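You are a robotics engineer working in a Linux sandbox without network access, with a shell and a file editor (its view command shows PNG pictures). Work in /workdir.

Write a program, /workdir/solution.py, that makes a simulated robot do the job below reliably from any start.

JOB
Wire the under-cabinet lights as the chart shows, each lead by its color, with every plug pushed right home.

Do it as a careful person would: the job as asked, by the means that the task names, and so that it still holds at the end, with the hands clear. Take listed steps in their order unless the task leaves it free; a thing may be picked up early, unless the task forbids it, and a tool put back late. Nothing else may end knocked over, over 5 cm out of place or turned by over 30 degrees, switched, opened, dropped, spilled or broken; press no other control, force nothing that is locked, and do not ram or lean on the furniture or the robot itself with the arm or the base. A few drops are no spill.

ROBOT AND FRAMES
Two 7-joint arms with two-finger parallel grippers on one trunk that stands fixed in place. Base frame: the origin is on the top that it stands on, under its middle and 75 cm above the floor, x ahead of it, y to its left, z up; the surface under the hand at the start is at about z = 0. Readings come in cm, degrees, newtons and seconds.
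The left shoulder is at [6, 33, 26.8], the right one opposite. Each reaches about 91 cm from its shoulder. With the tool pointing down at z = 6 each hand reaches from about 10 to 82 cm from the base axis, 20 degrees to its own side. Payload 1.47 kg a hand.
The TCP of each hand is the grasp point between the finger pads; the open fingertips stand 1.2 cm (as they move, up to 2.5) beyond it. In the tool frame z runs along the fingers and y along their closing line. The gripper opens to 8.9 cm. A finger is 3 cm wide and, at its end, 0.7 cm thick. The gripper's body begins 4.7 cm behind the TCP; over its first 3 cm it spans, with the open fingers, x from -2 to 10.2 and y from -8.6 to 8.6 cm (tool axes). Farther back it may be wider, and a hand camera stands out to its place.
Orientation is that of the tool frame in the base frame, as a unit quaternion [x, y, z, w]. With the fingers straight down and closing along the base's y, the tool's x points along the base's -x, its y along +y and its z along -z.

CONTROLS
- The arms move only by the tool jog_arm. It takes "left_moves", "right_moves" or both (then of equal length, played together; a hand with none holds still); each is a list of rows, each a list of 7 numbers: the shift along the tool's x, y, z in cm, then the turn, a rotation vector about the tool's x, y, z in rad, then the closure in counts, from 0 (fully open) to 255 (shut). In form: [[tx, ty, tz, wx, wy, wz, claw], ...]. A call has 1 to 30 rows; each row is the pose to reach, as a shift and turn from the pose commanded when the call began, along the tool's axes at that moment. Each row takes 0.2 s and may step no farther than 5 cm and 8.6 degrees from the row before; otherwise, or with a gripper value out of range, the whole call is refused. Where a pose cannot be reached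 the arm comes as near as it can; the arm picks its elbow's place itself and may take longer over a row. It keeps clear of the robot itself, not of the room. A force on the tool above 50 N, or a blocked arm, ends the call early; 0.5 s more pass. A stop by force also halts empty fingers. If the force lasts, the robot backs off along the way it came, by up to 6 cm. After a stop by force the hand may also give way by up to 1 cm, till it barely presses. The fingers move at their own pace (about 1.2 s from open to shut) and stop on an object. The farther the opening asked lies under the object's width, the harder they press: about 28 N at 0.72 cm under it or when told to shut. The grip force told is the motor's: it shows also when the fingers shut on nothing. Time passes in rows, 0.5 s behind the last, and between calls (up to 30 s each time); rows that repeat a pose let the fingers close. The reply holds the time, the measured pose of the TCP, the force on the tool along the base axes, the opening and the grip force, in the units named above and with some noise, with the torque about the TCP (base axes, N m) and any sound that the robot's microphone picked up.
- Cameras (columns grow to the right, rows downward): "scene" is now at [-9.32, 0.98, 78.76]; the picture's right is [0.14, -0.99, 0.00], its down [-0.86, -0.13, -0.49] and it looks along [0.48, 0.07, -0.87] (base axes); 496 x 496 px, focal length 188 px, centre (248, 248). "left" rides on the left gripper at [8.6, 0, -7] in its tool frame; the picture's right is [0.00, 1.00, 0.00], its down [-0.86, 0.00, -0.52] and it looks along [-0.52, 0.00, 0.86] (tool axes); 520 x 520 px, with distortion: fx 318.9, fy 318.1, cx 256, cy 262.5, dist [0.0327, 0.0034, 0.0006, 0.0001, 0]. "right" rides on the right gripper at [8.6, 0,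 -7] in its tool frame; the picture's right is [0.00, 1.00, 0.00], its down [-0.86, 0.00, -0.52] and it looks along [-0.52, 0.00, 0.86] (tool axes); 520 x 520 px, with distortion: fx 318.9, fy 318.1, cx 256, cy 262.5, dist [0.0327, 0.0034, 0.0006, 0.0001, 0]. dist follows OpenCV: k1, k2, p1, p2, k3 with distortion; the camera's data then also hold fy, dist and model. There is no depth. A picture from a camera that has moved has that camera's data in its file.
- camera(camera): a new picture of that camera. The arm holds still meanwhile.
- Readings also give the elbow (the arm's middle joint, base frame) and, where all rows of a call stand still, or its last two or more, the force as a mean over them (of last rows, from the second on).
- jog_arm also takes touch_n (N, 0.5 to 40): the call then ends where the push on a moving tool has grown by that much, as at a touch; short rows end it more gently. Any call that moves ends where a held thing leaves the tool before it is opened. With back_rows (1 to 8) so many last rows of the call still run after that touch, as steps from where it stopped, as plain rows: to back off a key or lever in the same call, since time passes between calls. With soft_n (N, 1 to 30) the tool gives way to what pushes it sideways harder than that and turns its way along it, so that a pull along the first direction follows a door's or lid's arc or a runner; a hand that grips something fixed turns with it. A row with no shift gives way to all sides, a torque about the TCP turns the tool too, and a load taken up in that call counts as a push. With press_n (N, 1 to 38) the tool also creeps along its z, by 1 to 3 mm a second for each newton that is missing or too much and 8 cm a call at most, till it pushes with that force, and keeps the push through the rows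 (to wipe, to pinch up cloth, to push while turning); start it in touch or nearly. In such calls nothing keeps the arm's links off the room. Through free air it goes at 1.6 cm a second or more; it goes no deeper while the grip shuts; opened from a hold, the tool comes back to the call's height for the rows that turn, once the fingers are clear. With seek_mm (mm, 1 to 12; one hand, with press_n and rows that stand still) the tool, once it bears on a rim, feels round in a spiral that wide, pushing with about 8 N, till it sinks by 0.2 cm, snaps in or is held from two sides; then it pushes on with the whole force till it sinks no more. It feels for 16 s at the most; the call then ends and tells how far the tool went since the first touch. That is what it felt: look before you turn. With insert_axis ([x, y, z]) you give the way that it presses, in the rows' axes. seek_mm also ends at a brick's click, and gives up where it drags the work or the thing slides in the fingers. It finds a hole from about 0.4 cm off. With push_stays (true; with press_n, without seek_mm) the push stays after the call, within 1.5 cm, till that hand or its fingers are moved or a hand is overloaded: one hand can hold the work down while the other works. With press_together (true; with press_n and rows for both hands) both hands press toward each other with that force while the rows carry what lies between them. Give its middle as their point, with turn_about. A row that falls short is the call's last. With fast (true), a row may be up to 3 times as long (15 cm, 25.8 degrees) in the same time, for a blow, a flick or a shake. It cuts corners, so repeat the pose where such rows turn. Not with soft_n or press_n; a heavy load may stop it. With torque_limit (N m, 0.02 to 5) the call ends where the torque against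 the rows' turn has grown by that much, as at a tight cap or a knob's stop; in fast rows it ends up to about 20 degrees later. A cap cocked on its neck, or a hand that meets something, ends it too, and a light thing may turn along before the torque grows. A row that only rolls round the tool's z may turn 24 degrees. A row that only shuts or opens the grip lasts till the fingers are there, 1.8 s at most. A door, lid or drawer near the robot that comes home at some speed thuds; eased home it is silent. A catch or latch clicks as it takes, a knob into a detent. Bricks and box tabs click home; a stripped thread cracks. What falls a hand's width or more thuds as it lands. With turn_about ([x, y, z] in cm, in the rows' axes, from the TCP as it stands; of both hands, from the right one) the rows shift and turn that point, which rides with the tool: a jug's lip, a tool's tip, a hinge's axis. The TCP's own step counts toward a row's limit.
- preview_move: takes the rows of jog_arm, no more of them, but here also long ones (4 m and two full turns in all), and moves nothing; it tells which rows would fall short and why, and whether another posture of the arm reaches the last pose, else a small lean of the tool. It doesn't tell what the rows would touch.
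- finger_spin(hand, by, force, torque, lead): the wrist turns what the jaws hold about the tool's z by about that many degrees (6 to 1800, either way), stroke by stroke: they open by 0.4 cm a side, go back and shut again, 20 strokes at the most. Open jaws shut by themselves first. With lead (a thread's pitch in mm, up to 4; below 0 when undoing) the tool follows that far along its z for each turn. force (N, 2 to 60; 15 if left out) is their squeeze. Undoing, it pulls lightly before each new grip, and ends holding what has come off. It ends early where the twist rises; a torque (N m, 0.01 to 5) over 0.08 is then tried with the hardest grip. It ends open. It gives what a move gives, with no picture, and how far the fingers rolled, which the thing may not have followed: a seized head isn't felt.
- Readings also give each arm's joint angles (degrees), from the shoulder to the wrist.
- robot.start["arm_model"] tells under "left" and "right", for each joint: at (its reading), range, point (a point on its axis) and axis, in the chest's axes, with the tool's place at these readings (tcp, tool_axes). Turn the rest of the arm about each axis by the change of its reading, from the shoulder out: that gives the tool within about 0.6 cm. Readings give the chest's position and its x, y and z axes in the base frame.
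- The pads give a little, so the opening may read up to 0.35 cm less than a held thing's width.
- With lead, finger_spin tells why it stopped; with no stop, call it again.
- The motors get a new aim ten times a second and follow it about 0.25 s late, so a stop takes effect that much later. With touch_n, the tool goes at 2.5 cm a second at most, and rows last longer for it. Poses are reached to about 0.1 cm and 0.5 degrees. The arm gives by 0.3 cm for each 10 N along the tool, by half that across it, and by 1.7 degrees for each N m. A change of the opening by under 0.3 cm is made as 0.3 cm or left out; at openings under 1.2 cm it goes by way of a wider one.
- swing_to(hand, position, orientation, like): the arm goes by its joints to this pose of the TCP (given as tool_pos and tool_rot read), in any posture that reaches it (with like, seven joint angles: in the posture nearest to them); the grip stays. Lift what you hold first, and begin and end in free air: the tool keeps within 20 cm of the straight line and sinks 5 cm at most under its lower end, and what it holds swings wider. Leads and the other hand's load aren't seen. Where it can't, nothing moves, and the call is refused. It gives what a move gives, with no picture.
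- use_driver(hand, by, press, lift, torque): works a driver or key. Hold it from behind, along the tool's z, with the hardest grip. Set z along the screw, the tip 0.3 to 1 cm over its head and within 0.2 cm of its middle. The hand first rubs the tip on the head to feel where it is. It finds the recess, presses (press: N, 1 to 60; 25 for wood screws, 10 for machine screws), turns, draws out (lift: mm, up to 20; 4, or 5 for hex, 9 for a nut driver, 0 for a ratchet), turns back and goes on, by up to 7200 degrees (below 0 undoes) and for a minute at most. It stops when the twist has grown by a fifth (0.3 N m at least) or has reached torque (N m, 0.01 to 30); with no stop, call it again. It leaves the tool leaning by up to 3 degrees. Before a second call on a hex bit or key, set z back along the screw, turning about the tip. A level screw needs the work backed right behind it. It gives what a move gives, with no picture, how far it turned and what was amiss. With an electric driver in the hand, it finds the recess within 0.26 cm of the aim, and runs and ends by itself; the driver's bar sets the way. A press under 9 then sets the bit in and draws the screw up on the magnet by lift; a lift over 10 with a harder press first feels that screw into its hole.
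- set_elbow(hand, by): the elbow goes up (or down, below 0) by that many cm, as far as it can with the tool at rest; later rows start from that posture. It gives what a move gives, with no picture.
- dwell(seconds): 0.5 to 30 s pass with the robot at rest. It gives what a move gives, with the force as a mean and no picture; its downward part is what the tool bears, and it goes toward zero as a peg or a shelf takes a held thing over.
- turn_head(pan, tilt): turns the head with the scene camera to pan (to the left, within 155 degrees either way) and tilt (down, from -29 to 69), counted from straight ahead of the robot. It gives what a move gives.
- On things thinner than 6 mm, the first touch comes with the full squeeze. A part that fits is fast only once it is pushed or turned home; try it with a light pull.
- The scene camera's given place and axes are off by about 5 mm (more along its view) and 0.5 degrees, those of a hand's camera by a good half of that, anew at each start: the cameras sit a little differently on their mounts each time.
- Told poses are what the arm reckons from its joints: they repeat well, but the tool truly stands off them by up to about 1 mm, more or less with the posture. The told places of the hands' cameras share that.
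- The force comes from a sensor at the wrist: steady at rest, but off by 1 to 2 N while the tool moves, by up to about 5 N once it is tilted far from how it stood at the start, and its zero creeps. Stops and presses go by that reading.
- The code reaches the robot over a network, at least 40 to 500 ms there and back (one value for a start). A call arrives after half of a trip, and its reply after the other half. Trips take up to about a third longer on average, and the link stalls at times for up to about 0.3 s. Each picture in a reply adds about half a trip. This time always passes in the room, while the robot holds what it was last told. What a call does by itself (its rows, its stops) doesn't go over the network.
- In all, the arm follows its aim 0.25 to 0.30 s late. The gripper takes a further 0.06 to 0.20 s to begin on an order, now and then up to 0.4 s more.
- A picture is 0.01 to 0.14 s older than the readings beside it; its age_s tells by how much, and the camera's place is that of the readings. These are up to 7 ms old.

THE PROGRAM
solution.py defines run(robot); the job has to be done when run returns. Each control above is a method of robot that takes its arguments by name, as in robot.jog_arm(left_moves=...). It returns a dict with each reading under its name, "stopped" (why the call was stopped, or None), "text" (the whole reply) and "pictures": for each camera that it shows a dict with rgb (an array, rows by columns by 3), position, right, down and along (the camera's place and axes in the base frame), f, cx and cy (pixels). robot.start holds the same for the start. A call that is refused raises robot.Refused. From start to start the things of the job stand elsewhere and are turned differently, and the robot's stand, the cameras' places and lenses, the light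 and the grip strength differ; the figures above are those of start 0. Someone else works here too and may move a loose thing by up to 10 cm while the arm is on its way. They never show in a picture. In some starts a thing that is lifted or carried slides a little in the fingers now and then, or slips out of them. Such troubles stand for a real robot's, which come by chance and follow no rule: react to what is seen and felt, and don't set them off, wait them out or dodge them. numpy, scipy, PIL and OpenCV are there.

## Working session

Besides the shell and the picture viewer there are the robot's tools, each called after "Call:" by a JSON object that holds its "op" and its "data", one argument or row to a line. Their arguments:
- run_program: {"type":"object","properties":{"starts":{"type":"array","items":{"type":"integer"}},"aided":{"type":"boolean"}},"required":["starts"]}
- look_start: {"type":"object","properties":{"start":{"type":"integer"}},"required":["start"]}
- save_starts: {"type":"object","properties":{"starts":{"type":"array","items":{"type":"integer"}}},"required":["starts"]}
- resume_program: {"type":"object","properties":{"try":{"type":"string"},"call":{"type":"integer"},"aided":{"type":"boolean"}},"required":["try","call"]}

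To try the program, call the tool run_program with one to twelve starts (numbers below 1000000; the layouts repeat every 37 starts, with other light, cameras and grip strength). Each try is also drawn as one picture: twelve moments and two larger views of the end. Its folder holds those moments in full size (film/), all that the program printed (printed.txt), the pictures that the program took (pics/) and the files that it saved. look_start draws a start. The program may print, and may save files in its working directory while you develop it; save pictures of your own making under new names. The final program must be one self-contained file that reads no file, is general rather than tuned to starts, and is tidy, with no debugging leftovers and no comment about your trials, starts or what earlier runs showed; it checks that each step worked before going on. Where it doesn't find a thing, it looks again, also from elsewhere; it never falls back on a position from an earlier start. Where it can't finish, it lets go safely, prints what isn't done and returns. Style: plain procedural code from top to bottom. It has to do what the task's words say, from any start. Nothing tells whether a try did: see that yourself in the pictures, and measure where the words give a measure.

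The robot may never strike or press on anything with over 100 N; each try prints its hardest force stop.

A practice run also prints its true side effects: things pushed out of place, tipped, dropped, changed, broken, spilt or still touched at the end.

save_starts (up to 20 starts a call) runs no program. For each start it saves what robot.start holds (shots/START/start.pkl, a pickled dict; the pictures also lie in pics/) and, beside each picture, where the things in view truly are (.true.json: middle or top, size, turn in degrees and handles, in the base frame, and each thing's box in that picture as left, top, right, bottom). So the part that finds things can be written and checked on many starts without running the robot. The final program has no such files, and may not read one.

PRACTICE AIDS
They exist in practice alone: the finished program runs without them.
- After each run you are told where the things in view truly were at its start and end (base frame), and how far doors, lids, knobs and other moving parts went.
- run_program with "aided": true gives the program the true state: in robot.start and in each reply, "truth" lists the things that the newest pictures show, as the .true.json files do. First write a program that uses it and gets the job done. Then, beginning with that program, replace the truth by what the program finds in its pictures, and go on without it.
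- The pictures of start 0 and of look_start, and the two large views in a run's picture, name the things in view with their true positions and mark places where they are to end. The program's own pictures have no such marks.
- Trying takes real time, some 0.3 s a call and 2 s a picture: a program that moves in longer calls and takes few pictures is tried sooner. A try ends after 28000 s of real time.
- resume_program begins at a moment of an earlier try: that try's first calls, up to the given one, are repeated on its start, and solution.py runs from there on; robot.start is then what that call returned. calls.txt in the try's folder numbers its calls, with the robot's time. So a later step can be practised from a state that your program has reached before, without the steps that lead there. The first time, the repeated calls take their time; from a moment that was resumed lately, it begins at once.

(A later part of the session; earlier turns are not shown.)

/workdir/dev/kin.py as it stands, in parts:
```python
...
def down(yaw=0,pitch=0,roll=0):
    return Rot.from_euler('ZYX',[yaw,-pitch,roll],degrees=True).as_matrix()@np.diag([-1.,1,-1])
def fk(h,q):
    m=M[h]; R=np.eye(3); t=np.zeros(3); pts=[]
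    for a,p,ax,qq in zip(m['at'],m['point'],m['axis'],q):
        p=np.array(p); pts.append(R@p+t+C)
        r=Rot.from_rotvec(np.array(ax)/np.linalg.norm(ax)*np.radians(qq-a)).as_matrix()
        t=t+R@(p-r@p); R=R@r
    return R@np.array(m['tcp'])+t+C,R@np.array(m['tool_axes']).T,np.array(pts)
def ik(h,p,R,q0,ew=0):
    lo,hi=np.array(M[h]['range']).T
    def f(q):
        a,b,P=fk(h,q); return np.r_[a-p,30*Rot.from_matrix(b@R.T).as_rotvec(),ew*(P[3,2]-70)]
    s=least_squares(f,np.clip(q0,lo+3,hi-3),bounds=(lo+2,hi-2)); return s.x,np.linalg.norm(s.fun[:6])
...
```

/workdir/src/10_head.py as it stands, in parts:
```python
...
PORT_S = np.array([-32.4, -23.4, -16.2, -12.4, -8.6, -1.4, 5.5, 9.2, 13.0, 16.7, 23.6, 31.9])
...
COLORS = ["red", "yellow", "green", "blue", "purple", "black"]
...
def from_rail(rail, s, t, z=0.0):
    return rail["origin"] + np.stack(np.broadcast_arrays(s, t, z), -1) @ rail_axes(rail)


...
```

```bash
cd /workdir; cat > dev/t_reach.py <<'E'
exec(open('dev/kin.py').read().split("if __name__")[0])
np.set_printoptions(precision=1,suppress=True,linewidth=150)
h='right'; print(M[h]['range']); q=np.array([20,20,0,90,0,70,0.]); p,R,P=fk(h,q); print(P,p,R); print(np.linalg.norm(P[3]-P[1]),np.linalg.norm(P[5]-P[3]),R.T@(P[5]-p))
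for z in (2.6,6.2,12,32,49):
  for lean in (0,15,30,45):
    q=np.array([0,0,0,100,0,70,0.]); best=0
    for r in range(30,95):
        q2,e=ik(h,np.array([6+r,-33,z]),down(0,lean,0),q)
        if e<.05: q=q2; best=r
        elif best: break
    print(z,lean,best,q)
E
python3 dev/t_reach.py
```

```text
[[-175.0, 175.0], [-116.0, 118.0], [-175.0, 175.0], [-3.0, 181.0], [-175.0, 175.0], [-95.0, 178.0], [-175.0, 175.0]]
[[  6.  -33.   26.8]
 [  6.  -33.   26.8]
 [ 15.4 -29.6  54.3]
 [ 20.  -27.9  52.5]
 [ 52.8 -16.   48.1]
 [ 52.8 -16.   48.1]
 [ 59.9 -13.4  38.4]] [ 59.9 -13.4  23.4] [[ 0.9  0.3 -0. ]
 [ 0.3 -0.9 -0. ]
 [-0.   0.  -1. ]]
29.7642081579895 35.1168378416964 [ -7.6   0.  -24.7]
2.6 0 72 [  8.7  74.4 -27.6  35.6  27.6  73.9 172.4]
2.6 15 78 [  7.7  75.6 -22.9  37.   25.7  55.3 172.4]
2.6 30 83 [-172.   -80.7  155.7   34.7   31.5   38.   169.9]
2.6 45 86 [ 14.6  93.  -57.4  29.8  79.7  28.4 156.4]
6.2 0 72 [  8.7  72.5 -29.9  33.4  29.   78.2 172.5]
6.2 15 78 [-171.6  -72.4  155.2   37.3   26.7   58.6  172.1]
6.2 30 50 [ 173.   -16.1 -165.3  143.3   38.6  -11.4  146.1]
6.2 45 87 [-170.  -103.2   56.3   23.   134.7   45.7  167.4]
12 0 71 [-169.8  -64.5  150.7   38.9   26.6   80.9  172. ]
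12 15 78 [-171.6  -71.6  148.1   30.3   32.4   67.5  172.2]
12 30 83 [-164.4  -76.7  127.1   36.2   60.    51.7  163.8]
12 45 87 [-162.3  -97.1   72.9   34.   121.7   50.2  160.7]
32 0 65 [-168.   -53.5  131.9   27.9   38.5  106.   170.7]
32 15 72 [-163.7  -53.   129.4   36.5   41.9   85.8  168.6]
32 30 79 [-164.8  -56.8  132.2   36.3   44.5   66.8  168.1]
32 45 85 [-169.7  -61.7  145.    32.3   37.7   46.4  169.5]
49 0 52 [-158.2  -38.5  104.5   29.4   49.2  127.3  165.2]
49 15 61 [-161.1  -41.2  110.2   28.6   51.5  108.9  168. ]
49 30 70 [-165.9  -47.8  110.1   23.6   60.1   91.4  169.8]
49 45 77 [-157.8  -51.1  105.8   36.5   66.    68.8  164.2]
```

```bash
cd /workdir; cat > dev/t_out.py <<'E'
exec(open('dev/lib.py').read())
for run in sorted(glob.glob('runs/010_*')):
    SV=[e for e in pickle.load(open(run+'/states.pkl','rb')) if e[0]=='survey']; rail=SV[0][2]['rail']
    for port in range(12):
        seq=[]
        for e in SV:
            job=e[2]
            if port not in job['filled']: continue
            c=[k for k in range(6) if port in job['ports'][k]][0]; home=from_rail(rail,PORT_S[port],-1.35,4.2)
            T=[t for t in e[4] if t['name']==COLORS[c]+' plug' and np.linalg.norm(t['centre']-home)<1.5]
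            x=T[0]['centre'][0] if T else None
            if not seq or seq[-1][1]!=x: seq.append((e[1],x))
        if any(x is not None and x<41.05 for _,x in seq) or (seq and seq[-1][1] is None and c!=4): print(run[5:],port,COLORS[c],seq)
E
python3 dev/t_out.py; cat runs/010_start3/printed.txt | cut -c1-300; grep -m3 -A3 "press_n" runs/010_start3/log.txt | cut -c1-260 | head -5
```

```text
010_start0 6 red [(55, 41.2), (74, None)]
010_start25 0 yellow [(58, 41.2), (80, 40.7), (100, 40.6)]
010_start25 2 yellow [(51, 41.2), (54, 41.1), (80, None)]
010_start25 6 red [(39, 41.2), (77, 41.1), (84, None)]
010_start25 10 blue [(88, 41.1), (100, 40.9)]
010_start31 0 yellow [(53, 41.2), (83, 40.9)]
010_start31 3 black [(57, 41.2), (112, None)]
010_start9 6 red [(50, 41.2), (82, None)]
filled [0, 1, 2, 3, 4, 5, 6, 7, 8, 9, 10, 11]
steps 18 none 2 failed 0
      # 80 161.6 jog_a r [40.84, -35.77, 6.28] F [-1.6, 0.2, 0.2] w 1.21 J [-21, -2, 17, 150, 0, 36, -4] {'press_n': 22} stopped in row 10 (right hand): it sank and bears again, or is held from two sides; the commanded pose is now  ['heard: snap']
  pushed: True [-0.03, 0.04, 0.03] 1.21 
      # 81 163.2 jog_a r [40.83, -35.77, 6.27] F [-0.6, 0.1, -0.2] w 2.39 J [-21, -2, 17, 150, 0, 36, -4]   
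      # 82 164.3 jog_a r [40.84, -35.79, 11.48] F [0.3, 0.0, 0.1] w 2.39 J [-20, -10, 16, 147, 3, 46, -7]   
--
```

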